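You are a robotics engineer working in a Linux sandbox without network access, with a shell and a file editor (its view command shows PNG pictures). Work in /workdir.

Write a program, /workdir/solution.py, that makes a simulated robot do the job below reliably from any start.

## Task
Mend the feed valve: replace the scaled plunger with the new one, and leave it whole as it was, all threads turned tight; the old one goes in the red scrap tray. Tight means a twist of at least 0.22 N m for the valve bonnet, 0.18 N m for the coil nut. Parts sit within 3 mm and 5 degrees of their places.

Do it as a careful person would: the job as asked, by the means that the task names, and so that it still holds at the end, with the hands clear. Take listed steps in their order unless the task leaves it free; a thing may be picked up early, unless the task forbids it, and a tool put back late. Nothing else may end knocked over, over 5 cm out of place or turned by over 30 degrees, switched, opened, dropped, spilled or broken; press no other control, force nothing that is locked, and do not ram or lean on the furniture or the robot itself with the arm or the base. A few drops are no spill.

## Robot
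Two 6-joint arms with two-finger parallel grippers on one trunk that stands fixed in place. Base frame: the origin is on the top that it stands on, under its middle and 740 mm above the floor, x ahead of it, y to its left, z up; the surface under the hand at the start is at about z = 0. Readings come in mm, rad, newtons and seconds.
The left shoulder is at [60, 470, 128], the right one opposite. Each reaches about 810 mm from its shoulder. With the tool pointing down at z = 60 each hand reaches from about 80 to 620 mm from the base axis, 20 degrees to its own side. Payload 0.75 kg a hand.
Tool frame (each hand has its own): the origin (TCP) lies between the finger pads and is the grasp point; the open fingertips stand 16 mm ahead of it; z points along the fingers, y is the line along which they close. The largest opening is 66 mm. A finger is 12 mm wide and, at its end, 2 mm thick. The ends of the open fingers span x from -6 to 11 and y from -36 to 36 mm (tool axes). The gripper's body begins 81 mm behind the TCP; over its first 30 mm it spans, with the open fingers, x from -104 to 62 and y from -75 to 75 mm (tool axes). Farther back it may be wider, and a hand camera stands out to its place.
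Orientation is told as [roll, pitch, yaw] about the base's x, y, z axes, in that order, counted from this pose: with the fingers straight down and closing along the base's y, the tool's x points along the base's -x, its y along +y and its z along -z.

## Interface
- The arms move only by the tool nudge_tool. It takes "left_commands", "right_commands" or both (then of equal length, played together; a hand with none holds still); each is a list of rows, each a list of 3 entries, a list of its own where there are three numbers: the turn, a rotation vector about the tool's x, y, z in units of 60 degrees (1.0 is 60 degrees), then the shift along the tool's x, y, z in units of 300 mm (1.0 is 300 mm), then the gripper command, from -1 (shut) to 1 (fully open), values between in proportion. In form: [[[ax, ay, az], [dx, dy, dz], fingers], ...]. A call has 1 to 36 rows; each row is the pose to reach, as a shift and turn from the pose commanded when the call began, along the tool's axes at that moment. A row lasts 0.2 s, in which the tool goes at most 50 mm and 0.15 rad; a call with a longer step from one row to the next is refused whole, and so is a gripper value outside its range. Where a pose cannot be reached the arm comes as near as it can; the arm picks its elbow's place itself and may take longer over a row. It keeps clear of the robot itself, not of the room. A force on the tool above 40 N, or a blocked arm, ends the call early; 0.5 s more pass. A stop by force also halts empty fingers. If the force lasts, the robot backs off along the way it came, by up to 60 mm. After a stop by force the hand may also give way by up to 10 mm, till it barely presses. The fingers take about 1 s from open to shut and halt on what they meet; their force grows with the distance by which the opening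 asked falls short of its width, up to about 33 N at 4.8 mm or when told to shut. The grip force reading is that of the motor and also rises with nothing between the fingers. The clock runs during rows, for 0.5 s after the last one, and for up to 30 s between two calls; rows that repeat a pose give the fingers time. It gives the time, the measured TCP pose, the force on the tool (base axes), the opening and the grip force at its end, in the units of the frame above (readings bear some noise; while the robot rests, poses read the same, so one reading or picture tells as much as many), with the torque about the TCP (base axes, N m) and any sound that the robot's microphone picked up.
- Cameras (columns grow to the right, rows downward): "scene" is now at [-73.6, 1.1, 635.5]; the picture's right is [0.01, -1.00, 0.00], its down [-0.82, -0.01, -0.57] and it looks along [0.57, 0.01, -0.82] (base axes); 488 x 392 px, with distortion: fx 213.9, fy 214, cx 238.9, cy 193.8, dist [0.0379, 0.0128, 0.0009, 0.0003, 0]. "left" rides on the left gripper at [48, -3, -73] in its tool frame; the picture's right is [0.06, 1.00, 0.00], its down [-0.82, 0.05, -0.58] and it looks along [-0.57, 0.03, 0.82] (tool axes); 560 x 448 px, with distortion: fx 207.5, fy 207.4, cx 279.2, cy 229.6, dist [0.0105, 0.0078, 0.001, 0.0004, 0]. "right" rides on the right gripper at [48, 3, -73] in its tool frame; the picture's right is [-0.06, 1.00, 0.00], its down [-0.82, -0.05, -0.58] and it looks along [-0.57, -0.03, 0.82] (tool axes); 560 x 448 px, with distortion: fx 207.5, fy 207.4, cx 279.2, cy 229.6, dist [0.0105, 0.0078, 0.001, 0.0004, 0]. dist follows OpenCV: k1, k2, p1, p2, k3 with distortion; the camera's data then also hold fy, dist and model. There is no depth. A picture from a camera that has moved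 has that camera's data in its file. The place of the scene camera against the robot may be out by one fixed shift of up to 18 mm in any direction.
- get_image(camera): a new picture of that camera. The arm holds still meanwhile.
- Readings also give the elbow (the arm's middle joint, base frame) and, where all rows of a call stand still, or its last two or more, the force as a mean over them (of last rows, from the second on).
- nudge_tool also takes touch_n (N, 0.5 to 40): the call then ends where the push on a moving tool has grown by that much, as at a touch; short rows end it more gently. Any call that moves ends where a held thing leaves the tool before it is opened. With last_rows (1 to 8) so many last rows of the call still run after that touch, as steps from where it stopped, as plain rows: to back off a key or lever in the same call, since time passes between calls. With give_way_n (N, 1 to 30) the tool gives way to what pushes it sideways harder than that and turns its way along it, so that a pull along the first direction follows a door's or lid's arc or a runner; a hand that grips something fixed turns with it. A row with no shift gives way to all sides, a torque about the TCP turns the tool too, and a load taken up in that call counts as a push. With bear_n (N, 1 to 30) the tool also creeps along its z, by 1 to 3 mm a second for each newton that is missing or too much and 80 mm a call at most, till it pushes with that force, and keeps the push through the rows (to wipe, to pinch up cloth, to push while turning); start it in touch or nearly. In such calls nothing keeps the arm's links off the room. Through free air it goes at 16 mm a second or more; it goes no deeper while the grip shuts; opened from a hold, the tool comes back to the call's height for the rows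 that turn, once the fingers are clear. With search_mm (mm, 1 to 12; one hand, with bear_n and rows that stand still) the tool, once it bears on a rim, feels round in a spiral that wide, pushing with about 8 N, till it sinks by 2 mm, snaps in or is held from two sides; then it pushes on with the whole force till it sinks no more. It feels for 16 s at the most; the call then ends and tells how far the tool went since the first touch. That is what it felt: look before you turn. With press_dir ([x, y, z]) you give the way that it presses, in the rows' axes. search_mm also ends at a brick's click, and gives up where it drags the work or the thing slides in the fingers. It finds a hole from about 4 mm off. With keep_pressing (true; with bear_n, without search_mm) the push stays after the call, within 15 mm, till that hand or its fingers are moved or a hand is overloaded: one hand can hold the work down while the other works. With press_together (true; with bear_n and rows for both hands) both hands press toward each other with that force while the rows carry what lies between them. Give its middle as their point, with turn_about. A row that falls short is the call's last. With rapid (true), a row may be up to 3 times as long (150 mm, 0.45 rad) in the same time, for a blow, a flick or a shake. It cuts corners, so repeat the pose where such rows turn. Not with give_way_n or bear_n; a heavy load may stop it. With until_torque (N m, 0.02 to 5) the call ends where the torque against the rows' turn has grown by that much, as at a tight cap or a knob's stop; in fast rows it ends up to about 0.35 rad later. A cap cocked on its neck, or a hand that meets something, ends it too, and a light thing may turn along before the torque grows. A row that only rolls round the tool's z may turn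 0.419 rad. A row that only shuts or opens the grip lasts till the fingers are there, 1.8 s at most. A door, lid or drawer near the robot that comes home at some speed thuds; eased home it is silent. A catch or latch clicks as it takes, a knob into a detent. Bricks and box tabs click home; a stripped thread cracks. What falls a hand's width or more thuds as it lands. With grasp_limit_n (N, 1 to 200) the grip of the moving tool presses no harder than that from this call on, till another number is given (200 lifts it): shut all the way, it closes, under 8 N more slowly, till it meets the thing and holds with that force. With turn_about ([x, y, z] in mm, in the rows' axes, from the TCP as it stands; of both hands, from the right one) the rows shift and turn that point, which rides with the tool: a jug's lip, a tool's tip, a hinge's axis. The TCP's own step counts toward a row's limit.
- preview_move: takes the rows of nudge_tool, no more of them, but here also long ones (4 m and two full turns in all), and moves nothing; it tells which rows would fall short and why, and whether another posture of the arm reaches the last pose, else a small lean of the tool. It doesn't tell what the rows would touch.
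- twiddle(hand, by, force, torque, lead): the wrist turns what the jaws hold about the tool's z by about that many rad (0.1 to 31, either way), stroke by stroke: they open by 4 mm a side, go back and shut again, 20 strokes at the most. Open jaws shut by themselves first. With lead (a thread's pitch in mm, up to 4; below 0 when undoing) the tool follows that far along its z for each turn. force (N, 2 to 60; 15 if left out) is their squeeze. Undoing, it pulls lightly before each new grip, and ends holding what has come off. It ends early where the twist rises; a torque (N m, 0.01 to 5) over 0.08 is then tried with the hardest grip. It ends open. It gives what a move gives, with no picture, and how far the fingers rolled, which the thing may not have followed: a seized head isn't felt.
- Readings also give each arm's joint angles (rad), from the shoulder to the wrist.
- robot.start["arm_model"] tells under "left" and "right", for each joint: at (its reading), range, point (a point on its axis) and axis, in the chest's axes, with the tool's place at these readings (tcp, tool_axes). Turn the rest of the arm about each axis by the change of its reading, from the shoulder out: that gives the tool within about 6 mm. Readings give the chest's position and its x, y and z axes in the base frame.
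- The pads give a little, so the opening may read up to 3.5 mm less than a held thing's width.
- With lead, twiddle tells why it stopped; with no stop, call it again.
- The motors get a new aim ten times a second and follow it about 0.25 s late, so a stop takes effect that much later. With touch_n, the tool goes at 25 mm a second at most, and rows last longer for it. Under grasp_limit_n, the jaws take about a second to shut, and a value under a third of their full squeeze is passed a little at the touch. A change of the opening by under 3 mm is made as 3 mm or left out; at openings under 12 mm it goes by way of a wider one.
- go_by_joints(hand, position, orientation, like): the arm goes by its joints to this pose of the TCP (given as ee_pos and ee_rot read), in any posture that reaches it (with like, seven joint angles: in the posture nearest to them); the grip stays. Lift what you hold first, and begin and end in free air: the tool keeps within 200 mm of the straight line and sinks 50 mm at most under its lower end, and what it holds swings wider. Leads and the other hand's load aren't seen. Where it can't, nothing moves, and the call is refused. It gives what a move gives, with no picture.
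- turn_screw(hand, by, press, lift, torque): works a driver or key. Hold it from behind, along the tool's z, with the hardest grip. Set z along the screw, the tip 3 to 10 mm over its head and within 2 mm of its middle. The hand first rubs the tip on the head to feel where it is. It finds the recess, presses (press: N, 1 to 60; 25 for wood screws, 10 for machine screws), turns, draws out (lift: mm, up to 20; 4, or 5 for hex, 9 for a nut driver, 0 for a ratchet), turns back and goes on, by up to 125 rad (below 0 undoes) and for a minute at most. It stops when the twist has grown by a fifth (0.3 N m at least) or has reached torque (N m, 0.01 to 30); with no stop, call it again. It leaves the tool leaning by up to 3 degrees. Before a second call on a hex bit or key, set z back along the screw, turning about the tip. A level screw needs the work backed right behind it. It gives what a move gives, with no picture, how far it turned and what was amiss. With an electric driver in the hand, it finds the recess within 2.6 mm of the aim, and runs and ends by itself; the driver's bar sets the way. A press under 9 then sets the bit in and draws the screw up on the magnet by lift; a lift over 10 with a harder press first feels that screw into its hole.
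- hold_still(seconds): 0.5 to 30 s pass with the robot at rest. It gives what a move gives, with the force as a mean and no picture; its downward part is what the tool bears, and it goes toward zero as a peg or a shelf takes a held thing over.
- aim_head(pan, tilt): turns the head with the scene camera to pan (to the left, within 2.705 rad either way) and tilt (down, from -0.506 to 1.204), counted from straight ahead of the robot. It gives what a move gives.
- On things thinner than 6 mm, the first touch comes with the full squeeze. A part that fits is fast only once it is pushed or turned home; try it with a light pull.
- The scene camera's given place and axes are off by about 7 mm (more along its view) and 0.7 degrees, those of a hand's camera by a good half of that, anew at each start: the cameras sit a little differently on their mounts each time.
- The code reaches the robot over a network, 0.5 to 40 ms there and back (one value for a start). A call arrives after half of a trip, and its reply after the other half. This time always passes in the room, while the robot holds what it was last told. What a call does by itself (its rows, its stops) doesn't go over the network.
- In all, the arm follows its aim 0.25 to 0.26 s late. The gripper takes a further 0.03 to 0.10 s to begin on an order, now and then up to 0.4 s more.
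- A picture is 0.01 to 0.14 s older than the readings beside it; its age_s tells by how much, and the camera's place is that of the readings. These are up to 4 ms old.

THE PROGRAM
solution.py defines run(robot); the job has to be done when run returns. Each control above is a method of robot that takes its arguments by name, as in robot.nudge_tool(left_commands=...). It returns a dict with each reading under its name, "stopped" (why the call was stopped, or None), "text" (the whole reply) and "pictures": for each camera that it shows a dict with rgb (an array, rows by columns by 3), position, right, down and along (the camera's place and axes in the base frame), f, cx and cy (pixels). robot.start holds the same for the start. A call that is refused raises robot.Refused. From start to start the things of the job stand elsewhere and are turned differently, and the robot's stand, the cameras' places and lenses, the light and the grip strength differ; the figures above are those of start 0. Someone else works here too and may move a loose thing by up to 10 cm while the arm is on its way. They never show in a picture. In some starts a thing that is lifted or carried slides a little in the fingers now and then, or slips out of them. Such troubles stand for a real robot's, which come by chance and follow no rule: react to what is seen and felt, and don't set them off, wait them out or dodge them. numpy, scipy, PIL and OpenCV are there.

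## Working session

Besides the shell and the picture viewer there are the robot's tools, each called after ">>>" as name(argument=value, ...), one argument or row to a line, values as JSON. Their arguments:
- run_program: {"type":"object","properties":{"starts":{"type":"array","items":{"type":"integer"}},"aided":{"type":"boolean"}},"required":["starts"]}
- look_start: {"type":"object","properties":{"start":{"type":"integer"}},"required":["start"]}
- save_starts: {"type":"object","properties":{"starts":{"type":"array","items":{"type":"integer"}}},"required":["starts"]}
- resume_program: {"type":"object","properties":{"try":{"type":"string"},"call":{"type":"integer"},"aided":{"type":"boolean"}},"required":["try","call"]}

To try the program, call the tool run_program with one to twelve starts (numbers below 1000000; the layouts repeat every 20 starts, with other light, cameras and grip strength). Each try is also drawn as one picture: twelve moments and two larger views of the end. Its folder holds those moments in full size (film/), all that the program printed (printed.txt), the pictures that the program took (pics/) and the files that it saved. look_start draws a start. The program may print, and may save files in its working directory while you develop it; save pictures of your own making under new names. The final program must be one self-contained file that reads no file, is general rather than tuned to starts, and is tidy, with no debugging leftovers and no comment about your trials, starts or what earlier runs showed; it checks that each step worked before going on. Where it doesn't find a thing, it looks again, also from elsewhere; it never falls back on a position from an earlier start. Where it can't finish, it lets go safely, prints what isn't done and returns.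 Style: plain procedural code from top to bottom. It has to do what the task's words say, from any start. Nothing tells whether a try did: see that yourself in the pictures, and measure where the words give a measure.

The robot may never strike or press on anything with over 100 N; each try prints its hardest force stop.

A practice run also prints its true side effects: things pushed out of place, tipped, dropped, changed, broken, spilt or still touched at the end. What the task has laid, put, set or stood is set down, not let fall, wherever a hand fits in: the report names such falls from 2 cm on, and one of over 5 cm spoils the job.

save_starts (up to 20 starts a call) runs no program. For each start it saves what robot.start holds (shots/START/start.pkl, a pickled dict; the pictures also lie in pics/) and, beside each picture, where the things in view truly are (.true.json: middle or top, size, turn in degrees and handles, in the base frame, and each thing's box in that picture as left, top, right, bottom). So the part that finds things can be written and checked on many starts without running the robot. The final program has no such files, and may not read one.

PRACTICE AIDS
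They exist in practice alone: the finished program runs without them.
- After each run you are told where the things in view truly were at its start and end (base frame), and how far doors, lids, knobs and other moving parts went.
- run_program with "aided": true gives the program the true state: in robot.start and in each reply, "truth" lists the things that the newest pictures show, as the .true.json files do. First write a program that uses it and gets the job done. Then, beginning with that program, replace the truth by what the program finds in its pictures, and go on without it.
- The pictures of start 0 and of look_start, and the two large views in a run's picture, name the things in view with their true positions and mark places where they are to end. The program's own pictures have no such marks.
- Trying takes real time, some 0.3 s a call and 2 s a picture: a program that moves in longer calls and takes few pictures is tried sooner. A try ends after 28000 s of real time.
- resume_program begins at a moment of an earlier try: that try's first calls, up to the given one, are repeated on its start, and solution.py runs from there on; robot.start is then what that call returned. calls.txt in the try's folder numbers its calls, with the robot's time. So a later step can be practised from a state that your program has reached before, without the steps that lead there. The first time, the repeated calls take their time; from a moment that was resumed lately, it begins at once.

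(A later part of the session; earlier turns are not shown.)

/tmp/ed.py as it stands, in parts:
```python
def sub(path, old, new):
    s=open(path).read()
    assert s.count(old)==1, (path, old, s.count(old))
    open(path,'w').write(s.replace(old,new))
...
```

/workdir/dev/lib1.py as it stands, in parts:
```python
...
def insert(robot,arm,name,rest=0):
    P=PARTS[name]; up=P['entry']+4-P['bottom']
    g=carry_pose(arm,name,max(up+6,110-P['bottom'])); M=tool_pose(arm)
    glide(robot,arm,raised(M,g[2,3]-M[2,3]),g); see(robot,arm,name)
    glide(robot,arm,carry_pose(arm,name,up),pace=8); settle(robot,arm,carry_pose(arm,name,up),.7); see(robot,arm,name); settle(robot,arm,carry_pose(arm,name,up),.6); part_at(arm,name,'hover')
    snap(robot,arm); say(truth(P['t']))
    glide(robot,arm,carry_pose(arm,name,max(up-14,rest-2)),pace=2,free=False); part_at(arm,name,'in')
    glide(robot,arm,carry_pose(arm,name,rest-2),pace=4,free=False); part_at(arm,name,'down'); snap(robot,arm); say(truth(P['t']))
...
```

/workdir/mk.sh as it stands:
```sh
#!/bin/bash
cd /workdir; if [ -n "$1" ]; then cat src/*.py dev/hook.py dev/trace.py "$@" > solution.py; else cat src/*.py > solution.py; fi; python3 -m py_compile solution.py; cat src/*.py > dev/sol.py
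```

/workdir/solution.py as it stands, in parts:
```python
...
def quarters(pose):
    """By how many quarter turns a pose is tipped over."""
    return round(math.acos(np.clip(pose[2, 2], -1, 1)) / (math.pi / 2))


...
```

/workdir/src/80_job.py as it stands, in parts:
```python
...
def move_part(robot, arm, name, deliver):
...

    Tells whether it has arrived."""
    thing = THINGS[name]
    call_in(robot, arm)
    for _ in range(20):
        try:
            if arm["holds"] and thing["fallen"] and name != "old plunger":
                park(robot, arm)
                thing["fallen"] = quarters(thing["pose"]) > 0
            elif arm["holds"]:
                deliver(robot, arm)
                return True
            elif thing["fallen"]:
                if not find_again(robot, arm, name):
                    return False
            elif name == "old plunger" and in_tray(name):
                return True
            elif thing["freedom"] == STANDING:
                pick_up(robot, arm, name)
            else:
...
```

```bash
cd /workdir; cat src/60_move.py src/40_arm.py
```

```text
# ---------------------------------------------------------------- moving
# The joints are soft and stick, so each is commanded ahead of its goal, by a
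# lead that depends on its load and direction and is corrected as the arm moves.

DROOP = np.array([0, -0.0205, -0.022, 0, 0, 0])
STICK = np.array([0.005, 0.002, 0.004, 0.004, 0.004, 0.007])
STICK_BY_LOAD = np.array([0, 0.010, 0.010, 0, 0, 0])


class Failed(Exception):
    """The job can't go on."""


class Stopped(Failed):
    """A move through free air has been stopped."""


class Lost(Failed):
    """A part has slipped out of the fingers, or is not where it was put."""


def leads(arm, q):
    """How far the commands must run ahead for the joints to move down, rest, move up."""
    load = gravity_load(arm, q)
    half = STICK + STICK_BY_LOAD * abs(load)
    low, high = DROOP * abs(load) + np.outer((-1, 1), half) + arm["lead"]
    return np.array([low, (low + high) / 2, high])


def rows_to(arm, targets):
    """The rows that lead from the last command through these commanded joint angles."""
    here, rows = inv(arm["sent"]), []
    for q in targets:
        arm["sent"], arm["aim"] = forward(arm, q)[0], q
        step = untwist(here @ arm["sent"])
        rows.append([(step[3:] / (math.pi / 3)).tolist(), (step[:3] / 300).tolist(), arm["grip"]])
    return rows


def send(robot, arm, rows, **options):
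    """Play these rows. Tells whether they ran to their end."""
    reply = note(robot.nudge_tool(**{arm["hand"] + "_commands": rows}, **options))
    if reply["stopped"] or "search_mm" in options:
        take_command(robot, arm)
    name = arm["holds"]
    if name and not grips(arm, name):
        give_up_hold(arm, place_of(name), STANDING)
        raise Lost(f"the {name} has slipped out")
    return not reply["stopped"]


def command(robot, arm, targets, **options):
    """Send the arm through these commanded joint angles, one per row."""
    return all(send(robot, arm, rows_to(arm, targets[k:k + 36]), **options) for k in range(0, len(targets), 36))


def width_of(name):
    """A part's width where the fingers take it."""
    part = PARTS[name]
    return part["neck"][1] if "neck" in part and THINGS[name]["fallen"] else part["width"]


def grips(arm, name):
    return -5 < arm["width"] - width_of(name) < 2.5


def give_up_hold(arm, pose, freedom):
    THINGS[arm["holds"]].update(pose=pose, hand=None, freedom=freedom)
    arm["holds"] = None


def take_command(robot, arm, pose=None):
    """Give the arm an absolute command, so that its aim is known."""
    q = arm["q"] if pose is None else joints_near(arm, pose, arm["q"])
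    q = q + leads(arm, q)[1]
    M = forward(arm, q)[0]
    angles = Rotation.from_matrix(M[:3, :3] @ DOWN).as_euler("xyz")
    note(robot.go_by_joints(hand=arm["hand"], position=M[:3, 3].tolist(), orientation=angles.tolist(),
                            like=np.insert(q * arm["signs"], 2, 0.0).tolist()))
    arm["sent"], arm["aim"] = M, q


def follow(robot, arm, path, free=True):
    """Lead the joints along a path of readings. In free air the leads are corrected afterwards."""
    far, way, targets = arm["q"].copy(), np.zeros(6, int), []
    for q in path:
        way = np.where(abs(q - far) > 0.0008, np.sign(q - far), way).astype(int)
        far = np.where((q - far) * way > 0, q, far)
        targets.append(far + leads(arm, far)[way + 1, np.arange(6)])
    if not command(robot, arm, targets) and free:
        raise Stopped(NOW["reply"]["stopped"])
    if free:
        short = np.clip(far - arm["q"], -0.01, 0.01) * abs(way)
        arm["lead"] += 0.2 * short * np.array([np.where(way < 0, 1, 0.3), np.where(way > 0, 1, 0.3)])


def joints_near(arm, goal, q):
    """Joint readings for the goal. Where the elbow would have to straighten, the tool leans outward a little."""
    outward = reaching(arm, goal[:3, 3])[0]
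    axis = np.array([math.sin(outward), -math.cos(outward), 0])
    for lean in np.arange(0, 0.2, 0.015):
        found = joints_for(arm, frame(goal[:3, 3], rot(lean * axis) @ goal[:3, :3]), q)
        if found is not None and found[2] > 0.28:
            return found
    raise Failed("a pose is out of reach")


def straight_path(arm, q, goal, pace):
    """Joint readings along a straight line to the goal, easing in and out."""
    start = tool_pose(arm, q)
    shift, turn = goal[:3, 3] - start[:3, 3], rotvec(goal[:3, :3] @ start[:3, :3].T)
    span = max(norm(shift) / pace, norm(turn) / 0.1)
    sizes = np.array([0.4] + [1.0] * math.ceil(span - 1.2) + [0.5, 0.2, 0.1]) if span > 0.15 else np.array([0.8, 0.2])
    path = []
    for u in np.cumsum(sizes) / sizes.sum():
        q = joints_near(arm, frame(start[:3, 3] + u * shift, rot(u * turn) @ start[:3, :3]), q)
        path.append(q)
    return path


def plan(arm, goals, pace=30.0):
    path = [arm["q"]]
    for goal in goals:
        path += straight_path(arm, path[-1], goal, pace)
    return np.array(path[1:])


def glide(robot, arm, *goals, pace=30.0, free=True):
    follow(robot, arm, plan(arm, goals, pace), free)


def settle(robot, arm, goal, within):
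    """Correct, with as little motion of the joints as will do, until the tool is at the goal.

    Tells whether it has come near; it gives up early where something is in the way."""
    weights, lead, distances = np.array([1, 1, 0.6, 40, 40, 25]), arm["lead"].copy(), []
    for _ in range(12):
        M = tool_pose(arm)
        miss = np.r_[goal[:3, 3] - M[:3, 3], rotvec(goal[:3, :3] @ M[:3, :3].T)]
        distances.append(norm(miss[:3]))
        if len(distances) > 3 and min(distances[-3:]) > max(5, distances[-4] - 2):
            arm["lead"] = lead
            return False
        if distances[-1] > 4 or norm(miss[3:5]) > 0.018 or abs(miss[5]) > 0.05:
            glide(robot, arm, goal)
            continue
        if norm(miss[:2]) < within and abs(miss[2]) < 1.6 * within:
            return True
        J = true_jacobian(arm, arm["q"]) * weights[:, None]
        step = np.linalg.solve(J.T @ J + np.diag([40, 60, 60, 50, 25, 5]) ** 2, J.T @ (miss * weights))
        follow(robot, arm, [arm["q"] + step] * 2)
    return distances[-1] < 5


def set_grip(robot, arm, opening):
    """Let the joints rest, then open or shut the fingers."""
    rest = rows_to(arm, [arm["q"] + leads(arm, arm["q"])[1]])[0]
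    arm["grip"] = float(np.clip(opening / 33 - 1, -1, 1))
    send(robot, arm, [rest] + [rest[:2] + [arm["grip"]]] * 2)


def roll_to(robot, arm, angle, step=0.4, **options):
    """Turn the wrist to this joint reading, with the other joints at rest."""
    rest, start = arm["aim"][:5], arm["aim"][5]
    count = max(1, math.ceil(abs(angle - start) / step))
    return command(robot, arm, [np.r_[rest, a] for a in np.linspace(start, angle, count + 1)[1:]], **options)


def face(robot, arm, yaw):
    """Roll the wrist until the tool has this yaw."""
    angle = wrap(arm["q"][5] - wrap(yaw - yaw_of(tool_pose(arm))))
    if abs(angle - arm["q"][5]) > 0.3:
        roll_to(robot, arm, np.clip(angle, -2.9, 2.9))


# ---------------------------------------------------------------- keeping clear

def heights_on(name, pose):
    return apply(pose, np.vstack([solid["corners"] for solid in SHAPES[name]]))[:, 2]


def hand_points(opening):
    """Points on the gripper's body, the wrist, the camera and the fingers."""
    points = [(x, y, z) for x in np.linspace(-104, 62, 10) for y in np.linspace(-75, 75, 9) for z in (-81, -111)]
    points += [(x, y, z) for x, y in polygon(45, 10) for z in (-140, -170, -200)]
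    points += [(x, y, -55) for x in (35, 55, 75) for y in (-22, 0, 22)]
    for back in np.linspace(0, 80, 11):
        points += [(x, b * (opening / 2 + y), 16 - back) for x in (-1 - 0.17 * back, 4, 8.6 + 0.22 * back)
                   for y in (0, 2.5 + 0.35 * back) for b in (-1, 1)]
    return np.array(points)


def gap(points, ignore=None, floor=BOARD_TOP):
    """The least distance of these points from the things that rise above this floor."""
    least = np.inf
    for name, thing in THINGS.items():
        if name != ignore and not thing["hand"]:
            P = apply(inv(thing["pose"]), points)
            for solid in thing["shape"]:
                if apply(thing["pose"], solid["corners"])[:, 2].max() > floor + 1:
                    least = min(least, (P @ solid["nrm"].T - solid["off"]).max(1).min())
    return least


def room_at(pose, opening, ignore=None, floor=BOARD_TOP):
    """How clear the hand is at this pose of the things, and of whatever may stand beyond the board."""
    points = apply(pose, hand_points(opening))
    beyond = max(points[:, 0].max() - 250, abs(points[:, 1]).max() - 425)
    return min(gap(points, ignore, floor), -beyond)


def over_all(arm, pose):
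    """This tool pose, raised so far that the hand and its load pass over everything."""
    top = max([100] + [heights_on(name, thing["pose"]).max() for name, thing in THINGS.items()
                       if name in PARTS and not thing["hand"]])
    low = apply(pose, hand_points(arm["width"]))[:, 2].min()
    if arm["holds"]:
        low = min(low, heights_on(arm["holds"], pose @ THINGS[arm["holds"]]["pose"]).min() - 4)
    return raised(pose, max(0, top + 13 - low))


def route(arm, goal):
    """The poses on the way up, across and down to the goal. A long roll goes by way of the wrist's middle."""
    here = tool_pose(arm)
    if norm(goal[:2, 3] - here[:2, 3]) < 8 and norm(rotvec(inv(here) @ goal)) < 0.5:
        return [goal]
    poses = [here, over_all(arm, here), over_all(arm, goal), goal]
    if abs(wrap(yaw_of(goal) - yaw_of(here))) > 1.2:
        halfway = (poses[1] + poses[2])[:3, 3] / 2
        poses.insert(2, over_all(arm, hovering(arm, halfway, reaching(arm, halfway)[0])))
    return [b for a, b in zip(poses, poses[1:]) if norm(untwist(inv(a) @ b)) > 1e-3]


def travel(robot, arm, goal):
    glide(robot, arm, *route(arm, goal))


def can_travel(arm, goal):
    """Whether the arm gets to the goal as it is given, with its wrist well bent all the way."""
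    try:
        path = plan(arm, route(arm, goal))
    except Failed:
        return False
    return path[:, 4].min() > 0.3 and norm(rotvec(inv(goal) @ tool_pose(arm, path[-1]))) < 0.01


def withdraw(robot, arm):
    """Raise the hand clear of everything and turn its camera to the front."""
    glide(robot, arm, over_all(arm, raised(tool_pose(arm), 5)), pace=12)
    face(robot, arm, 0.0)


# ---------------------------------------------------------------- arm model
# The joint readings are off by some degrees, so each arm carries a vector of
# errors that every picture of its camera refines.

JOINTS = [0, 1, 3, 4, 5, 6]
BASE, OFFSET, SAG, PLAY, MOUNT = slice(0, 6), slice(6, 12), slice(12, 18), slice(18, 24), slice(24, 30)
DEGREE = math.pi / 180
PLAY_SIGMA = np.array([0.1, 0.1, 0.15, 0.2, 0.2, 0.3]) * DEGREE
ERROR_SIGMA = np.r_[15, 15, 1, 0.002, 0.002, 0.02,
                    np.array([2, 1, 1.5, 3.5, 2, 3.5]) * DEGREE,
                    np.array([0.01, 0.7, 1.5, 1.5, 1.5, 0.01]) * DEGREE,
                    PLAY_SIGMA, 3, 3, 3, np.full(3, 0.3 * DEGREE)]

ARMS = {}
THINGS = {}
NOW = {}


def read_pose(reply, hand):
    R = Rotation.from_euler("xyz", reply[hand + "_ee_rot"]).as_matrix()
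    return frame(reply[hand + "_ee_pos"], R @ DOWN)


def note(reply):
    NOW["reply"] = reply
    for hand, arm in ARMS.items():
        arm["q"] = np.array(reply[hand + "_joint angles"])[JOINTS] * arm["signs"]
        arm["width"] = reply[hand + "_grip_width"]
    return reply


def set_up_arm(start, hand):
    """Take over the arm's model, with the wrist's roll counted about the tool's z."""
    model, chest = start["arm_model"][hand], np.array(start["chest position"])
    axes = np.array(model["axis"])[JOINTS]
    signs = np.r_[np.ones(5), np.sign(axes[5] @ model["tool_axes"][2])]
    ARMS[hand] = dict(
        hand=hand, signs=signs, zero=np.array(model["at"])[JOINTS] * signs,
        axes=axes * (signs / norm(axes, axis=1))[:, None],
        points=np.array(model["point"])[JOINTS] + chest, limits=np.array(model["range"])[JOINTS],
        tool=frame(model["tcp"] + chest, Rotation.from_matrix(np.array(model["tool_axes"]).T).as_matrix()),
        mount=inv(read_pose(start, hand)) @ given_pose(start["pictures"][hand]),
        errors=np.zeros(30), cover=np.diag(ERROR_SIGMA ** 2), lead=np.zeros((2, 6)), grip=1.0, holds=None,
        looked_from=np.zeros(6))


def forward(arm, q):
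    """Tool pose and Jacobian of the ideal arm in the base frame."""
    M, axes, points = np.eye(4), [], []
    for axis, point, angle in zip(arm["axes"], arm["points"], q - arm["zero"]):
        axes.append(M[:3, :3] @ axis)
        points.append(apply(M, point))
        R = rot(axis * angle)
        M = M @ frame(point - R @ point, R)
    M = M @ arm["tool"]
    return M, np.vstack([np.cross(axes, M[:3, 3] - np.array(points)).T, np.array(axes).T])


def gravity_load(arm, q):
    M, J = forward(arm, q)
    return (J[3:].T @ np.cross(M[:3, 2], (0, 0, 100)) - J[2]) / 500


def tool_pose(arm, q=None, errors=None):
    """Where the tool truly is, in the board's frame, at these joint readings."""
    q = arm["q"] if q is None else q
    e = arm["errors"] if errors is None else errors
    true_q = q + e[OFFSET] + e[PLAY] + e[SAG] * gravity_load(arm, q)
    return twist(e[BASE]) @ NOW["base"] @ forward(arm, true_q)[0]


def mount_pose(arm, errors=None):
    return arm["mount"] @ twist((arm["errors"] if errors is None else errors)[MOUNT])


def camera_pose(arm, errors=None):
    return tool_pose(arm, None, errors) @ mount_pose(arm, errors)


def true_jacobian(arm, q):
    J, R = forward(arm, q + arm["errors"][OFFSET])[1], NOW["base"][:3, :3]
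    return np.vstack([R @ J[:3], R @ J[3:]])


def shoulder(arm):
    return apply(twist(arm["errors"][BASE]) @ NOW["base"], arm["points"][1])


def reaching(arm, p):
    """The direction from the shoulder to a point, and the least lean of the tool that reaches it with ease."""
    d = np.asarray(p, float) - shoulder(arm)
    lean = 0.0
    while lean < 1.2 and math.hypot(norm(d[:2]) - 200 * math.sin(lean), d[2] + 200 * math.cos(lean)) > 572:
        lean += 0.02
    return math.atan2(d[1], d[0]), lean


def hovering(arm, p, yaw=0.0):
    """A tool pose at this point, as nearly upright as the arm's reach allows."""
    outward, lean = reaching(arm, p)
    return frame(p, pointing(outward, lean) @ rot((0, 0, outward - yaw)))


def joints_for(arm, goal, q):
    """Joint readings at which the tool is truly at the goal, or None."""
    low, high = arm["limits"].T + np.outer((1, -1), (0.03, 0.03, 0.12, 0.03, 0.03, 0.03))
    for _ in range(40):
        M = tool_pose(arm, q)
        miss = np.r_[goal[:3, 3] - M[:3, 3], 200 * rotvec(goal[:3, :3] @ M[:3, :3].T)]
        if abs(miss).max() < 0.02:
            return q
        J = true_jacobian(arm, q) * np.array([[1], [1], [1], [200], [200], [200]])
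        step = np.linalg.solve(J.T @ J + 4 * np.eye(6), J.T @ miss)
        q = np.clip(q + step * min(1, 0.4 / abs(step).max()), low, high)
    return None
```

```bash
cd /workdir; cat /tmp/ed.py; cat dev/hook.py dev/trace.py dev/full.py; cat /tmp/strip.py
```

```text
def sub(path, old, new):
    s=open(path).read()
    assert s.count(old)==1, (path, old, s.count(old))
    open(path,'w').write(s.replace(old,new))
def between(path, a, b, new):
    s=open(path).read()
    assert s.count(a)==1, (path, a, s.count(a))
    i=s.index(a); j=s.index(b,i) if b else len(s)
    open(path,'w').write(s[:i]+new+s[j:])


# ================= dev hook
import pickle as _pk, copy as _cp, traceback as _tb, time as _tm
np.set_printoptions(linewidth=200, suppress=True, precision=2)
_LOG = []; _N = [0]; _FITS = []; _IM = [0]
class _Rec:
    def __init__(s, r): s.r = r; s.start = r.start; s.Refused = r.Refused
    def __getattr__(s, n):
        def f(**k):
            r = getattr(s.r, n)(**k); _N[0] += 1
            if n == 'get_image': _IM[0] = _N[0]
            _LOG.append((n, k, {a: b for a, b in r.items() if a != 'pictures'}, {h: (a.get('aim'), a['lead'].copy()) for h, a in ARMS.items()}))
            if r.get('stopped') and 'torque grew' not in r['stopped']: print('  [%d] STOPPED %s' % (_N[0], r['stopped']))
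            for l in r['text'].split('\n'):
                if 'sound' in l or 'heard' in l or 'microph' in l: print('  [%d] %s' % (_N[0], l))
            return r
        return f
def say(*a): print('[%d]' % _N[0], *a)
def report(arm, cam, result):
    _FITS.append(dict(n=_IM[0], hand=arm['hand'], cam={k: v for k, v in cam.items() if k not in ('tones', 'maps', 'tints', 'free', 'colours', 'plain')},
        width=arm['width'], quality=result['quality'], count=result['count'], q=arm['q'].copy(),
        arm={k: _cp.deepcopy(v) for k, v in arm.items()}, base=NOW['base'], things={k: {a: b for a, b in v.items() if a != 'shape'} for k, v in THINGS.items()},
        errors=result['errors'], poses=result['poses']))
_fit = fit; _LAST = [None]; _accept = accept
def fit(arm, cam, *a, **k):
    r = _fit(arm, cam, *a, **k); r['cam'] = cam; _LAST[0] = r; return r
def accept(arm, result, *a):
    report(arm, result['cam'], result); _LAST[0] = None; _accept(arm, result, *a)
def _reporting(fn):
    f = globals()[fn]
    def g(arm, cam, *a, **k):
        _LAST[0] = None; r = f(arm, cam, *a, **k)
        if not r and (_LAST[0] or fn in ('spot', 'spot_fallen')):
            report(arm, cam, _LAST[0] or dict(quality={}, count={}, errors=arm['errors'], poses=poses_for(arm)))
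        _LAST[0] = None
        return r
    globals()[fn] = g
for _f in ('take_bearings', 'find_fingertips', 'spot', 'make_out', 'examine', 'spot_fallen'): _reporting(_f)
def truth(name):
    r = [l[2] for l in _LOG if 'truth' in l[2]]
    for x in r[::-1]:
        for t in x['truth']:
            if t['name'] == name and 'centre' in t: return t['centre'], t.get('yaw'), t.get('tilt')
def dev(main):
    def run(robot):
        try: main(_Rec(robot))
        except Failed as e: print('FAILED', e, [f.name for f in _tb.extract_tb(e.__traceback__) if f.name not in ('g','run','main')])
        except Exception: print(_tb.format_exc()[-900:])
        _pk.dump(dict(log=_LOG, fits=_FITS, start=robot.start), open('log.pkl', 'wb'))
    return run
def _wrap(fn,post=None):
    f=globals()[fn]
    def g(*a,**k):
        tag=' '.join([fn]+[x if isinstance(x,str) else x['hand'][0]+('+'+x['holds'] if x.get('holds') else '') for x in a if isinstance(x,str) or (isinstance(x,dict) and 'hand' in x)])
        if post is None: _TR.append('[%d] > %s'%(_N[0],tag))
        r=f(*a,**k)
        if post: _TR.append('[%d] %s = %s %s'%(_N[0],tag,r,post(a)))
        return r
    globals()[fn]=g
_TR=[]
def _q(a): 
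    f=_FITS[-1]; return ' '.join('%s %.2f'%(k[:3],v) for k,v in f['quality'].items() if f['count'][k])
def _p(name):
    P=place_of(name); return 'at %s tilt %s'%(apply(P,(0,0,PARTS[name]['bottom'])).round(1),(P[:2,2]*57.3).round(1))+(' inhand %s'%apply(THINGS[name]['pose'],(0,0,PARTS[name]['grip'])).round(1) if THINGS[name]['hand'] else '')
for _f in ('calibrate','search','pick_up','park','set_down','take_off','unscrew','scrap','put_on','screw_on','install','find_again','withdraw','feel_in','retrieve','pick_up_fallen'): _wrap(_f)
_wrap('inspect',lambda a:_q(a)+' '+_p(a[2])); _wrap('spot',lambda a:_q(a)+' '+_p(a[2])); _wrap('take_bearings',_q); _wrap('find_fingertips',_q)
_wrap('make_out',lambda a:_q(a)+' k%d yaw %.0f mid %s'%(quarters(THINGS[a[2]]['pose']),57.3*yaw_of(THINGS[a[2]]['pose']),apply(THINGS[a[2]]['pose'],middle_of(a[2])).round(1))+' ax %s'%THINGS[a[2]]['pose'][:3,2])
_wrap('spot_tray',lambda a:str(THINGS['tray']['pose'][:2,3]) if 'tray' in THINGS else ''); _wrap('is_bare',lambda a:str(a[2]))
_wrap('lower_in',lambda a:_p(a[1]['holds'])); _wrap('take_hold',lambda a:str(a[1]['width'])); _wrap('screw_down',lambda a:''); _wrap('tighten',lambda a:'')
def _miss(a):
    M=tool_pose(a[1]); return str((a[2][:3,3]-M[:3,3]).round(1))
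_wrap('settle',_miss); _wrap('check_on_valve',lambda a:'')
_af=axes_for_fallen
def axes_for_fallen(arm,name):
    R=_af(arm,name)
    if R is None: _TR.append('[%d] no axes'%_N[0]); return R
    y=yaw_of(R); z=rot((0,0,-y))@R[:,2]; _TR.append('[%d] axes yaw %.2f lean %.2f'%(_N[0],y,math.atan2(z[0],-z[2]))); return R
def traced(job):
    def main(robot):
        try: job(robot)
        finally: open('trace.txt','w').write('\n'.join(_TR)+'\n')
    return dev(main)

_sd=stand_down
def stand_down(robot):
    say('FAILED at',[f.name for f in _tb.extract_tb(__import__('sys').exc_info()[2]) if f.name not in ('g','run','main')]); _sd(robot)
_run=run
run=traced(_run)
import sys,glob,json,os
import numpy as np
from PIL import Image,ImageDraw
run,a,b=sys.argv[1],int(sys.argv[2]),int(sys.argv[3]); step=int(sys.argv[4]) if len(sys.argv)>4 else 1
fs=[f for f in sorted(glob.glob('/workdir/runs/%s/pics/*.png'%run)) if a<=int(os.path.basename(f)[:3])<=b and 'scene' not in f][::step]
W=Image.new('RGB',(6*224,((len(fs)+5)//6)*180))
for k,f in enumerate(fs):
    im=Image.open(f).convert('RGB').crop((56,0,504,360)).resize((224,180),Image.LANCZOS).rotate(180); ImageDraw.Draw(im).text((3,3),os.path.basename(f)[:5],fill=(255,255,0)); W.paste(im,(k%6*224,k//6*180))
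W.save('/tmp/m.png'); print(len(fs))
```

```bash
cd /workdir; cat src/50_look.py src/55_find.py
```

```text
# ---------------------------------------------------------------- looking
# THINGS holds each thing's pose: in the board's frame or, while a hand holds
# it, in that hand's tool frame. One fit moves the arm's errors and the things'
# poses together until the shapes' edges lie on the picture's.

FIXED = (1e-3,) * 3 + (1e-5,) * 3
IN_NEST = (0.25, 0.25, 1e-3, 1e-5, 1e-5, 0.004)
ON_VALVE = (0.3, 0.3, 0.3, 0.002, 0.002, 0.02)
ON_AXIS = (0.4, 0.4, 3, 0.002, 0.002, 0.05)
IN_BORE = (0.4, 0.4, 0.3, 0.02, 0.02, 0.01)
STANDING = (3, 3, 0.05, 1e-4, 1e-4, 0.1)
LEANING = (3, 3, 3, 0.2, 0.2, 0.1)
JUST_TAKEN = (1, 0.5, 0.7, 0.005, 0.01, 0.02)
IN_HAND = (0.3, 0.3, 2, 0.003, 0.008, 0.01)


def add_thing(name, pose, freedom):
    THINGS[name] = dict(shape=SHAPES[name], pose=pose, freedom=freedom, hand=None, fallen=False)


def place_of(name):
    thing = THINGS[name]
    return tool_pose(ARMS[thing["hand"]]) @ thing["pose"] if thing["hand"] else thing["pose"]


def view_of(arm, errors, poses):
    """Shapes and their poses in the arm's camera."""
    to_camera, from_tool = inv(camera_pose(arm, errors)), inv(mount_pose(arm, errors))
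    view = {name: (THINGS[name]["shape"], (from_tool if THINGS[name]["hand"] else to_camera) @ pose)
            for name, pose in poses.items()}
    view["fingers"] = (NOW["fingers"], from_tool)
    view["tips"] = (NOW["tips"], from_tool)
    return view


def poses_for(arm):
    return {name: thing["pose"] for name, thing in THINGS.items() if thing["hand"] in (None, arm["hand"])}


def outline_in(cam, view, name):
    others = [view[other] for other in view if other not in (name, "tips")] if name != "tips" else []
    return outline(cam, *view[name], others)


def pivot_of(name, pose):
    """The frame that a thing's freedom is counted in: between the fingers, or at its foot."""
    if name not in PARTS:
        return np.eye(4)
    return frame((0, 0, PARTS[name]["grip"])) if THINGS[name]["hand"] else inv(rest_frame(name, quarters(pose)))


def fit(arm, cam, names, reaches, errors=None, poses=None, freedom=None):
    """Fit the named things and the arm's errors to one picture.

    Optional are a first guess of errors and poses, and another freedom for the thing named last."""
    errors = arm["errors"] if errors is None else errors
    poses = {**poses_for(arm), **(poses or {})}
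    loose = [name for name in names if name in THINGS]
    pivots = {name: pivot_of(name, poses[name]) for name in loose}
    anchors = {name: inv(poses[name] @ pivots[name]) for name in loose}
    prior = np.zeros((30 + 6 * len(loose),) * 2)
    prior[:30, :30] = inv(arm["cover"])
    freedoms = [freedom if freedom and name == names[-1] else THINGS[name]["freedom"] for name in loose]
    prior[30:, 30:] = np.diag(np.array(freedoms, float).ravel() ** -2)
    steps = np.diag(ERROR_SIGMA / 100)
    here, mounted = inv(camera_pose(arm, errors)), inv(mount_pose(arm, errors))
    by_arm = np.array([untwist(here @ camera_pose(arm, errors + s)) / s.sum() for s in steps]).T
    by_mount = np.array([untwist(mounted @ mount_pose(arm, errors + s)) / s.sum() for s in steps]).T
    for turn, reach in enumerate(reaches):
        view = view_of(arm, errors, poses)
        if turn % 2 == 0:
            outlines = {name: outline_in(cam, view, name) for name in names}
            outlines = {name: O for name, O in outlines.items() if len(O) > 5}
        matches = {name: match_edges(cam, view[name][1], O, reach) for name, O in outlines.items()}
        for _ in range(3):
            view = view_of(arm, errors, poses)
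            moved = np.concatenate([errors - arm["errors"]]
                                   + [untwist(anchors[name] @ poses[name] @ pivots[name]) for name in loose])
            H, slope, quality = prior.copy(), prior @ moved, dict.fromkeys(names, 0.0)
            for name, (target, n, weight) in matches.items():
                X, M = outlines[name][:, :3], view[name][1]
                P = apply(M, X)
                slack = np.maximum(1, 125 / P[:, 2])
                miss = ((project(cam, P) - target) * n).sum(1) / slack
                g = np.c_[n, -(n * P[:, :2]).sum(1) / P[:, 2]] * (cam["f"] / P[:, 2] / slack)[:, None]
                J = np.zeros((len(X), len(H)))
                rides = name == "tips" or THINGS[name]["hand"]
                J[:, :30] = -np.c_[g, np.cross(P, g)] @ (by_mount if rides else by_arm)
                if name in loose:
                    k = 30 + 6 * loose.index(name)
                    pull = g @ (M @ pivots[name])[:3, :3]
                    J[:, k:k + 6] = np.c_[pull, np.cross(apply(inv(pivots[name]), X), pull)]
                w = weight / (1 + (miss / (0.45 * reach)) ** 2) ** 2
                H += (J.T * w) @ J
                slope += (J.T * w) @ miss
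                quality[name] = float((weight * (abs(miss) < 0.8)).mean())
            step = -np.linalg.solve(H, slope)
            errors = errors + step[:30]
            for k, name in enumerate(loose):
                poses[name] = poses[name] @ pivots[name] @ twist(step[30 + 6 * k:36 + 6 * k]) @ inv(pivots[name])
    return dict(errors=errors, poses=poses, cover=inv(H)[:30, :30], quality=quality,
                count={name: len(outlines.get(name, ())) for name in names})


def accept(arm, result):
    arm["errors"], arm["cover"] = result["errors"], result["cover"]
    for name in result["quality"]:
        if name in THINGS:
            THINGS[name]["pose"] = result["poses"][name]


def allow_shift(arm, size):
    """Allow that the board has slid by about this much."""
    arm["cover"] = arm["cover"] + np.diag(np.r_[size, size, 0, 0, 0, size / 400, np.zeros(24)] ** 2)


def snap(robot, arm):
    """Take a picture. The joints' play is no longer known where they have moved."""
    cam = prepare(robot.get_image(camera=arm["hand"])["pictures"][arm["hand"]])
    keep = np.ones(30)
    keep[PLAY] = 0.9 * np.exp(-abs(arm["q"] - arm["looked_from"]) / 0.15)
    arm["errors"] = arm["errors"] * keep
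    arm["cover"] = arm["cover"] * np.outer(keep, keep) + np.diag((1 - keep ** 2) * ERROR_SIGMA ** 2)
    arm["looked_from"] = arm["q"]
    allow_shift(arm, 0.15)
    NOW["fingers"], NOW["tips"] = finger_shape(arm["width"], whole=True), finger_shape(arm["width"])
    return cam


def errors_for(arm, camera):
    """The likeliest errors of the arm that put its camera at this pose."""
    errors = arm["errors"]
    for _ in range(3):
        here = inv(camera_pose(arm, errors))
        J = np.array([untwist(here @ camera_pose(arm, errors + s)) / s.sum() for s in np.diag(ERROR_SIGMA / 100)]).T
        gain = arm["cover"] @ J.T @ inv(J @ arm["cover"] @ J.T + np.diag([25] * 3 + [1e-7] * 3))
        errors = errors + gain @ untwist(here @ camera)
    return errors


def landmarks():
    return [name for name, thing in THINGS.items() if thing["freedom"] in (FIXED, IN_NEST, ON_VALVE)]


def fixtures(arm):
    """The landmarks, where the camera is near enough to the valve to see them well."""
    return landmarks() if norm(tool_pose(arm)[:2, 3]) < 260 else ["board"]


def overall(result):
    counts = result["count"]
    return sum(result["quality"][n] * counts[n] for n in counts) / max(30, sum(counts.values()))


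def landmark_edges(arm, cam, errors):
    """The board's pose in the camera, and the landmarks' edge points in the board's frame."""
    view, edges = view_of(arm, errors, poses_for(arm)), []
    for name in landmarks():
        O, P = outline_in(cam, view, name), THINGS[name]["pose"]
        edges.append(np.c_[apply(P, O[:, :3]), O[:, 3:6] @ P[:3, :3].T, O[:, 6:9] @ P[:3, :3].T])
    return view["board"][1], np.vstack(edges)


def take_bearings(arm, cam, wide=False):
    """Find the camera's true pose from the board and the valve. Tells whether that worked."""
    def fit_from(guess):
        return fit(arm, cam, landmarks(), (4, 3, 2, 1.5, 1, 1), errors_for(arm, inv(guess)))

    M, edges = landmark_edges(arm, cam, arm["errors"])
    if len(edges) < 20:
        return False
    result = fit(arm, cam, landmarks(), (3, 2, 1.5, 1))
    if wide or overall(result) < 0.6:
        half = 16 if wide else 4
        turns = grid(rx=spread(half, 0.8), ry=spread(half, 0.8), rz=spread(0.5 * half, 2))
        tilts = grid(rx=spread(10, 1.25), ry=spread(10, 1.25), rz=spread(4, 2))
        orbits = np.vstack([frame((0, 0, z)) @ tilts @ frame((0, 0, -z)) for z in (15, 70, 125)])
        for guess in likeliest(cam, M, edges, turns @ M, 4 if wide else 2):
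            if wide:
                guess = likeliest(cam, M, edges, guess @ orbits, 1)[0]
            result = max(result, fit_from(guess), key=overall)
        if wide:
            M, edges = landmark_edges(arm, cam, result["errors"])
            result = max(result, *map(fit_from, likeliest(cam, M, edges, M @ orbits, 2)), key=overall)
    if overall(result) < (0.6 if wide else 0.5):
        return False
    accept(arm, result)
    return True


def find_fingertips(arm, cam):
    """Find how the camera sits on the hand."""
    shape, M = view_of(arm, arm["errors"], {})["tips"]
    results = []
    for guess in likeliest(cam, M, outline(cam, shape, M), M @ grid(*[spread(9, 1)] * 3), 3):
        errors = arm["errors"].copy()
        errors[MOUNT] = untwist(inv(arm["mount"]) @ inv(guess))
        results.append(fit(arm, cam, ["tips"], (3, 2, 1.5, 1), errors))
    result = max(results, key=overall)
    if overall(result) < 0.75:
        return False
    accept(arm, result)
    return True


def find_board(picture):
    """The board's rough pose in the base frame, from a picture of the scene camera."""
    cam = prepare(picture)
    to_camera = inv(given_pose(cam))
    shape = [solid for name in ("board", "body", "coil", "washer", "nut") for solid in SHAPES[name]]
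    M = to_camera @ frame((350, 0, 0))
    O = outline(cam, shape, M)
    rim = O[:, 9] == 0
    O = np.vstack([O[rim][::2], O[~rim][::max(1, (~rim).sum() // 60)]])
    guesses = M @ grid(spread(120, 6), spread(240, 6), rz=spread(12, 3))
    return inv(to_camera) @ likeliest(cam, M, O, guesses, 1)[0]


# ---------------------------------------------------------------- finding loose things
# The picture is laid onto a level plane over the board, where a part's upper
# face shows as a ring of its colour. The edge fit then confirms and refines it.

CELL = 1.5
PLANE = np.stack(np.meshgrid(spread(260, CELL), spread(500, CELL), indexing="ij"), -1)
ON_BOARD = (abs(PLANE) < (166, 416)).all(2)
NEAR_BOARD = (abs(PLANE) < (225, 430)).all(2)
BY_VALVE = (abs(PLANE) < (53, 68)).all(2)


def laid_flat(arm, cam, image, z):
    """An image of this camera laid onto the plane at height z, and where that plane is in view."""
    if "free" not in cam:
        cam["free"] = free_view(arm, cam)
    P = apply(inv(camera_pose(arm)), np.dstack([PLANE, np.full(PLANE.shape[:2], z)]))
    u, v = project(cam, P).astype(np.float32).transpose(2, 0, 1)
    seen = (cv2.remap(cam["free"], u, v, cv2.INTER_NEAREST) > 0) & (P[..., 2] > 0.5 * norm(P, axis=2))
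    return cv2.remap(image.astype(np.float32), u, v, cv2.INTER_LINEAR), seen


def free_view(arm, cam):
    """The part of the picture that the gripper and its load leave free."""
    free = np.full(cam["rgb"].shape[:2], 1, np.uint8)
    from_tool = inv(mount_pose(arm))
    y = arm["width"] / 2 - 1.5
    for b in (-1, 1):
        corners = [(10, b * y, 18), (-3, b * y, 18), (-18, b * y, -62), (30, b * y, -55),
                   (10, b * (y + 8), 18), (22, b * (y + 90), -40), (-18, b * (y + 60), -62)]
        cv2.fillConvexPoly(free, cv2.convexHull(project(cam, apply(from_tool, corners)).astype(np.int32)), 0)
    if arm["holds"]:
        thing = THINGS[arm["holds"]]
        P = apply(from_tool @ thing["pose"], np.vstack([solid["E"][:, :3] for solid in thing["shape"]]))
        cv2.fillConvexPoly(free, cv2.convexHull(project(cam, P).astype(np.int32)), 0)
    return cv2.erode(free, np.ones((5, 5)))


def ramp(x, low, high):
    return np.clip((x - low) / (high - low), 0, 1)


def colours(arm, cam):
    """How much each pixel has each of the things' colours, judged against the board's wood."""
    if "colours" not in cam:
        x = np.log(cv2.GaussianBlur(cam["rgb"].astype(np.float32), (0, 0), 0.7) + 4)
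        tints = np.dstack([x[..., 0] - x[..., 1], x[..., 1] - x[..., 2], x[..., :2].mean(2)])
        flat, seen = laid_flat(arm, cam, tints, BOARD_TOP)
        wood = flat[seen & ON_BOARD & (flat[..., 0] > 0.1) & (flat[..., 0] < 0.5)]
        red, yellow, light = (tints - (np.median(wood, 0) if len(wood) > 100 else (0.24, 0.42, 4.7))).transpose(2, 0, 1)
        pale = ramp(-red - yellow, 0.2, 0.42) * ramp(red, -0.55, -0.4)
        maps = {"brass": ramp(yellow, 0.12, 0.32) * ramp(-red, -0.3, -0.18),
                "green": ramp(-red, 0.42, 0.6),
                "red": ramp(red, 0.35, 0.6),
                "steel": pale * ramp(light, -1.3, -0.8),
                "black": pale * ramp(-light, 0.6, 1.0)}
        dull = ramp(-yellow, 0.05, 0.25) * ramp(-red, -0.2, -0.1) * ramp(red, -0.55, -0.4)
        cam["colours"] = dict(maps, dull=dull, other=np.max(list(maps.values()), 0))
    return cam["colours"]


def colour_map(arm, cam, colour, z):
    return laid_flat(arm, cam, colours(arm, cam)[colour], z)


def ring_mean(values, seen, inner, outer):
    """The mean over a ring round each cell, and the share of that ring that is in view."""
    r = np.hypot(*np.meshgrid(*[spread(outer, CELL)] * 2))
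    ring = ((r >= inner) & (r <= outer)).astype(np.float32)
    share = cv2.filter2D(seen.astype(np.float32), -1, ring / ring.sum())
    return cv2.filter2D(values * seen, -1, ring / ring.sum()) / np.maximum(share, 0.05), share


def face_scores(arm, cam, name):
    """For each cell of the board, how much it looks as if the part stood there."""
    scores, shares = 0, []
    for colour, z, inner, outer, weight in MARKS[name]:
        values, seen = colour_map(arm, cam, colour, z - PARTS[name]["bottom"] + BOARD_TOP)
        mean, share = ring_mean(values, seen, inner, outer)
        scores = scores + weight * mean
        shares.append(share)
    return scores * (shares[0] > 0.6) * (ON_BOARD & ~BY_VALVE)


def spot(arm, cam, name, near, radius):
    """Find the part standing on the board within this radius of a point. Tells whether it is there."""
    thing = THINGS[name]
    scores = face_scores(arm, cam, name) * (norm(PLANE - near, axis=2) < radius)
    for other in PARTS.keys() - {name}:
        scores *= norm(PLANE - apply(place_of(other), middle_of(other))[:2], axis=2) > 25
    for _ in range(4):
        best = np.unravel_index(scores.argmax(), scores.shape)
        if scores[best] < 0.3:
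            break
        guess = resting(name, PLANE[best], yaw_of(thing["pose"]))
        if name == "coil":
            M = inv(camera_pose(arm)) @ guess
            moves = grid(spread(6, 1.5), spread(6, 1.5), rz=spread(45, 3))
            guess = camera_pose(arm) @ likeliest(cam, M, outline(cam, thing["shape"], M), M @ moves, 1)[0]
        result = fit(arm, cam, fixtures(arm) + [name], (3, 2, 1.5, 1, 1), poses={name: guess})
        if result["quality"][name] > (0.25 if "plunger" in name else 0.5):
            accept(arm, result)
            return True
        scores[norm(PLANE - PLANE[best], axis=2) < 12] = 0
    return False


def floor_under(xy):
    """The height of the table, the board or whatever low thing is at this point."""
    levels = [0.0]
    for name in ("board", "body", "tray"):
        above = apply(inv(THINGS[name]["pose"]), (*xy, 24))
        levels += [24 - entry(solid, above, np.array([[0, 0, -1.0]]))[0] for solid in SHAPES[name]]
    return max(level for level in levels if level < 24)


def rests_on_line(arm, cam, name, point):
    """The part's likeliest poses on the line of sight through this point, for each way in which it can rest."""
    camera, yaw = camera_pose(arm), yaw_of(THINGS[name]["pose"])
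    for tipped, height in enumerate(PARTS[name]["rests"][:1 if "plunger" in name else None]):
        floor = BOARD_TOP
        for _ in range(2):
            xy = (point + (camera[:3, 3] - point) * (floor + height - point[2]) / (camera[2, 3] - point[2]))[:2]
            floor = floor_under(xy)
        turns = spread(45, 3) if name == "coil" else spread(24, 6) if tipped == 1 else (0,)
        rest = rest_frame(name, tipped)
        moves = inv(rest) @ grid(spread(12, 1.5), spread(12, 1.5), rz=turns) @ rest
        for k in range(8 if tipped == 1 else 1):
            M = inv(camera) @ resting(name, xy, yaw + k * math.pi / 4, floor, tipped)
            O = outline(cam, SHAPES[name], M)
            if len(O) > 15:
                yield camera @ likeliest(cam, M, O, M @ moves, 1)[0]


def make_out_plunger(arm, cam, name, point):
    """Find a lying plunger as a slim, dull patch. Tells whether it is there.

    The new one's darker end is its seal; the old one may be taken either way round."""
    floor = floor_under(point[:2])
    z = floor + PLUNGER["rests"][1]
    dull, seen = colour_map(arm, cam, "dull", z)
    marked = ((dull > (0.5 if name == "new plunger" else 0.3)) & seen).astype(np.uint8)
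    if name == "old plunger":
        marked = cv2.morphologyEx(marked, cv2.MORPH_CLOSE, np.ones((3, 3)))
    labels = cv2.connectedComponents(marked)[1]
    near = labels[(labels > 0) & (norm(PLANE - point[:2], axis=2) < 15)]
    if len(near) < 20:
        return False
    patch = labels == np.bincount(near).argmax()
    centre = PLANE[patch].mean(0)
    axis = np.linalg.svd(PLANE[patch] - centre, full_matrices=False)[2][0]
    along, off = (PLANE[patch] - centre) @ axis, abs((PLANE[patch] - centre) @ (-axis[1], axis[0]))
    whole = seen[cv2.dilate(patch.astype(np.uint8), np.ones((3, 3))) > 0].all()
    slim = 35 < np.ptp(along) < 65 and off.max() < 14 and dull[patch].sum() * CELL ** 2 > 220
    if not (whole and slim and floor > 0):
        return False
    light = laid_flat(arm, cam, cam["tones"][..., 0], z)[0][patch]
    if name == "new plunger":
        reverse = light[along > along.max() - 6].min() < light[along < along.min() + 6].min()
    else:
        reverse = axis[0] * THINGS[name]["pose"][1, 1] < axis[1] * THINGS[name]["pose"][0, 1]
    middle = centre + axis * (along.min() + along.max()) / 2
    THINGS[name]["pose"] = resting(name, middle, math.atan2(axis[1], axis[0]) + math.pi * reverse, floor, 1)
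    return True


def make_out(arm, cam, name, point):
    """Find how a fallen part rests near this point. Tells whether it is there."""
    def merit(result):
        return (result["quality"][name] - 0.4) * math.sqrt(result["count"][name])

    if "plunger" in name and make_out_plunger(arm, cam, name, point):
        return True
    results = [fit(arm, cam, [name], (2, 1.5, 1, 1), poses={name: guess})
               for guess in rests_on_line(arm, cam, name, point)]
    if not results:
        return False
    guess = {name: max(results, key=merit)["poses"][name]}
    flat, leaning = (fit(arm, cam, fixtures(arm) + [name], (3, 2, 1.5, 1, 1), poses=guess, freedom=freedom)
                     for freedom in (STANDING, LEANING))
    result = leaning if leaning["quality"][name] > flat["quality"][name] + 0.15 else flat
    if result["quality"][name] < (0.45 if "plunger" in name else 0.55) or result["count"][name] < 25:
        return False
    accept(arm, result)
    return True


def spot_fallen(arm, cam, name, near, radius):
    """Find a part that has fallen, on the board or beside it. Tells whether it is there."""
    z, eye = BOARD_TOP + 8, camera_pose(arm)[:3, 3]
    values, seen = colour_map(arm, cam, PARTS[name]["colour"], z)
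    if "plunger" in name:
        values *= (abs(PLANE) < (160, 410)).all(2) & ~BY_VALVE
    outside = ring_mean(values, seen, 28, 34)[0]
    for other, thing in THINGS.items():
        for solid in thing["shape"] if other not in (name, "board") else ():
            P = apply(thing["pose"], solid["corners"])
            shadow = P[:, :2] + (P[:, :2] - eye[:2]) * ((P[:, 2] - z) / np.maximum(eye[2] - P[:, 2], 5))[:, None]
            cells = np.round((shadow - PLANE[0, 0]) / CELL).astype(np.int32)[:, ::-1]
            if P[:, 2].max() > z:
                cv2.fillConvexPoly(values, cv2.convexHull(cells), 0)
    inside, share = ring_mean(values, seen, 0, 0.45 * PARTS[name]["width"])
    scores = (inside - 0.7 * outside) * (share > 0.5) * (norm(PLANE - near, axis=2) < radius) * NEAR_BOARD
    for _ in range(4):
        best = np.unravel_index(scores.argmax(), scores.shape)
        if scores[best] < 0.2:
            break
        if make_out(arm, cam, name, np.r_[PLANE[best], z]):
            return True
        scores[norm(PLANE - PLANE[best], axis=2) < 20] = 0
    return False


def spot_tray(arm, cam):
    """Find the tray as a red oblong. Tells whether enough of it is in view."""
    (low, low_seen), (high, high_seen) = (colour_map(arm, cam, "red", z) for z in (TRAY_FLOOR, 38))
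    outside = (low < 0.5) & low_seen | (high < 0.5) & high_seen
    votes = (low_seen & high_seen & ~outside).astype(np.float32) - outside
    x, y = np.meshgrid(spread(96, CELL), spread(96, CELL), indexing="ij")
    best = (0.0, None)
    for yaw in spread(90, 6) * DEGREE:
        c, s = math.cos(yaw), math.sin(yaw)
        floor = (abs(x * c + y * s) < 48) & (abs(y * c - x * s) < 63)
        scores = cv2.filter2D(votes, -1, floor / floor.sum(), borderType=cv2.BORDER_CONSTANT)
        if scores.max() > best[0]:
            best = scores.max(), upright(*PLANE[scores > scores.max() - 0.01].mean(0), 0, yaw)
    if best[0] < 0.6:
        return False
    add_thing("tray", best[1], STANDING)
    return True


def is_bare(arm, cam, xy):
    """Whether the board is seen to be empty round this point."""
    for z in (BOARD_TOP, 55):
        values, seen = colour_map(arm, cam, "other", z)
        near = (norm(PLANE - xy, axis=2) < 38) & seen & ON_BOARD
        if (values[near] > 0.6).sum() * CELL ** 2 > 40:
            return False
    return True
```

```bash
cd /workdir; cat > /tmp/e.py <<'E'
import sys; sys.path.insert(0,'/tmp')
from ed import *
sub('src/80_job.py','''                thing["fallen"] = quarters(thing["pose"]) > 0
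            elif arm["holds"]:''','''                thing["fallen"] = quarters(thing["pose"]) > 0
                if deliver is park and not thing["fallen"]:
                    return True
            elif arm["holds"]:''')
E
python3 /tmp/e.py
cat >> dev/full.py <<'E'
STEPS=[(a,b,globals()[c.__name__],d) for a,b,c,d in STEPS]
E
./mk.sh dev/full.py; tail -5 solution.py
```

```text
def stand_down(robot):
    say('FAILED at',[f.name for f in _tb.extract_tb(__import__('sys').exc_info()[2]) if f.name not in ('g','run','main')]); _sd(robot)
_run=run
run=traced(_run)
STEPS=[(a,b,globals()[c.__name__],d) for a,b,c,d in STEPS]
```

>>> run_program(
  starts=[35],
)

```text
start 35: the program ran to its end; ended at 727 s after 456 calls; force stops 0; side effects: none; picture: runs/051_start35/film.png
truly, at the start (base frame, mm): new plunger middle [234.0, -204.0, 38.0], turned -115.0 degrees; valve coil middle [360.0, -20.0, 101.0], turned -90.0 degrees; coil washer middle [355.0, -20.0, 126.0], turned -90.0 degrees; valve bonnet middle [355.0, -20.0, 102.0], turned -90.0 degrees; coil nut middle [355.0, -20.0, 137.0], turned -90.0 degrees; red scrap tray top [405.0, 190.0, 16.0], turned -180.0 degrees; feed valve body middle [355.0, -20.0, 43.0], turned -90.0 degrees; valve kit board middle [355.0, -20.0, 14.0], turned -90.0 degrees; red scrap tray middle [405.0, 190.0, 26.0], turned -90.0 degrees; valve leaflet middle [637.0, 195.0, 133.0], turned -90.0 degrees; blue work t-shirt middle [358.0, -558.0, 48.0], its own corners (two of the hem, then the upper outer ends) [[349.0, -465.0, 9.0], [377.0, -568.0, 6.0], [228.0, -477.0, 16.0], [417.0, -489.0, 5.0]], the middle of its top edge [326.0, -667.0, 9.0], 12% lying open
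truly, at the end (base frame, mm): new plunger middle [356.0, -19.0, 84.0], turned -117.0 degrees; valve coil middle [360.0, -19.0, 101.0], turned -91.0 degrees; coil washer middle [356.0, -20.0, 126.0], turned -95.0 degrees; valve bonnet middle [355.0, -19.0, 102.0], turned -39.0 degrees; coil nut middle [355.0, -19.0, 137.0], turned 24.0 degrees; scaled plunger middle [406.0, 191.0, 42.0], turned -88.0 degrees; red scrap tray top [405.0, 190.0, 16.0], turned -180.0 degrees; red plug middle [224.0, 438.0, 7.0], turned -90.0 degrees; red plug middle [224.0, 462.0, 7.0], turned -90.0 degrees; yellow plug middle [224.0, 485.0, 7.0], turned -90.0 degrees; red scrap tray middle [405.0, 190.0, 26.0], turned -90.0 degrees; red lead middle [381.0, 451.0, 3.0]; yellow plug middle [224.0, 509.0, 7.0], turned -90.0 degrees; green plug middle [224.0, 532.0, 7.0], turned -90.0 degrees; yellow lead middle [381.0, 498.0, 3.0]; blue work t-shirt middle [358.0, -558.0, 48.0], its own corners (two of the hem, then the upper outer ends) [[349.0, -465.0, 9.0], [377.0, -568.0, 6.0], [228.0, -477.0, 16.0], [417.0, -489.0, 5.0]], the middle of its top edge [326.0, -667.0, 9.0], 12% lying open
bonnet: twist 0.65 N m, 0.0 mm above its place
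nut: twist 0.38 N m, 0.0 mm above its place
The valve is mended.
```

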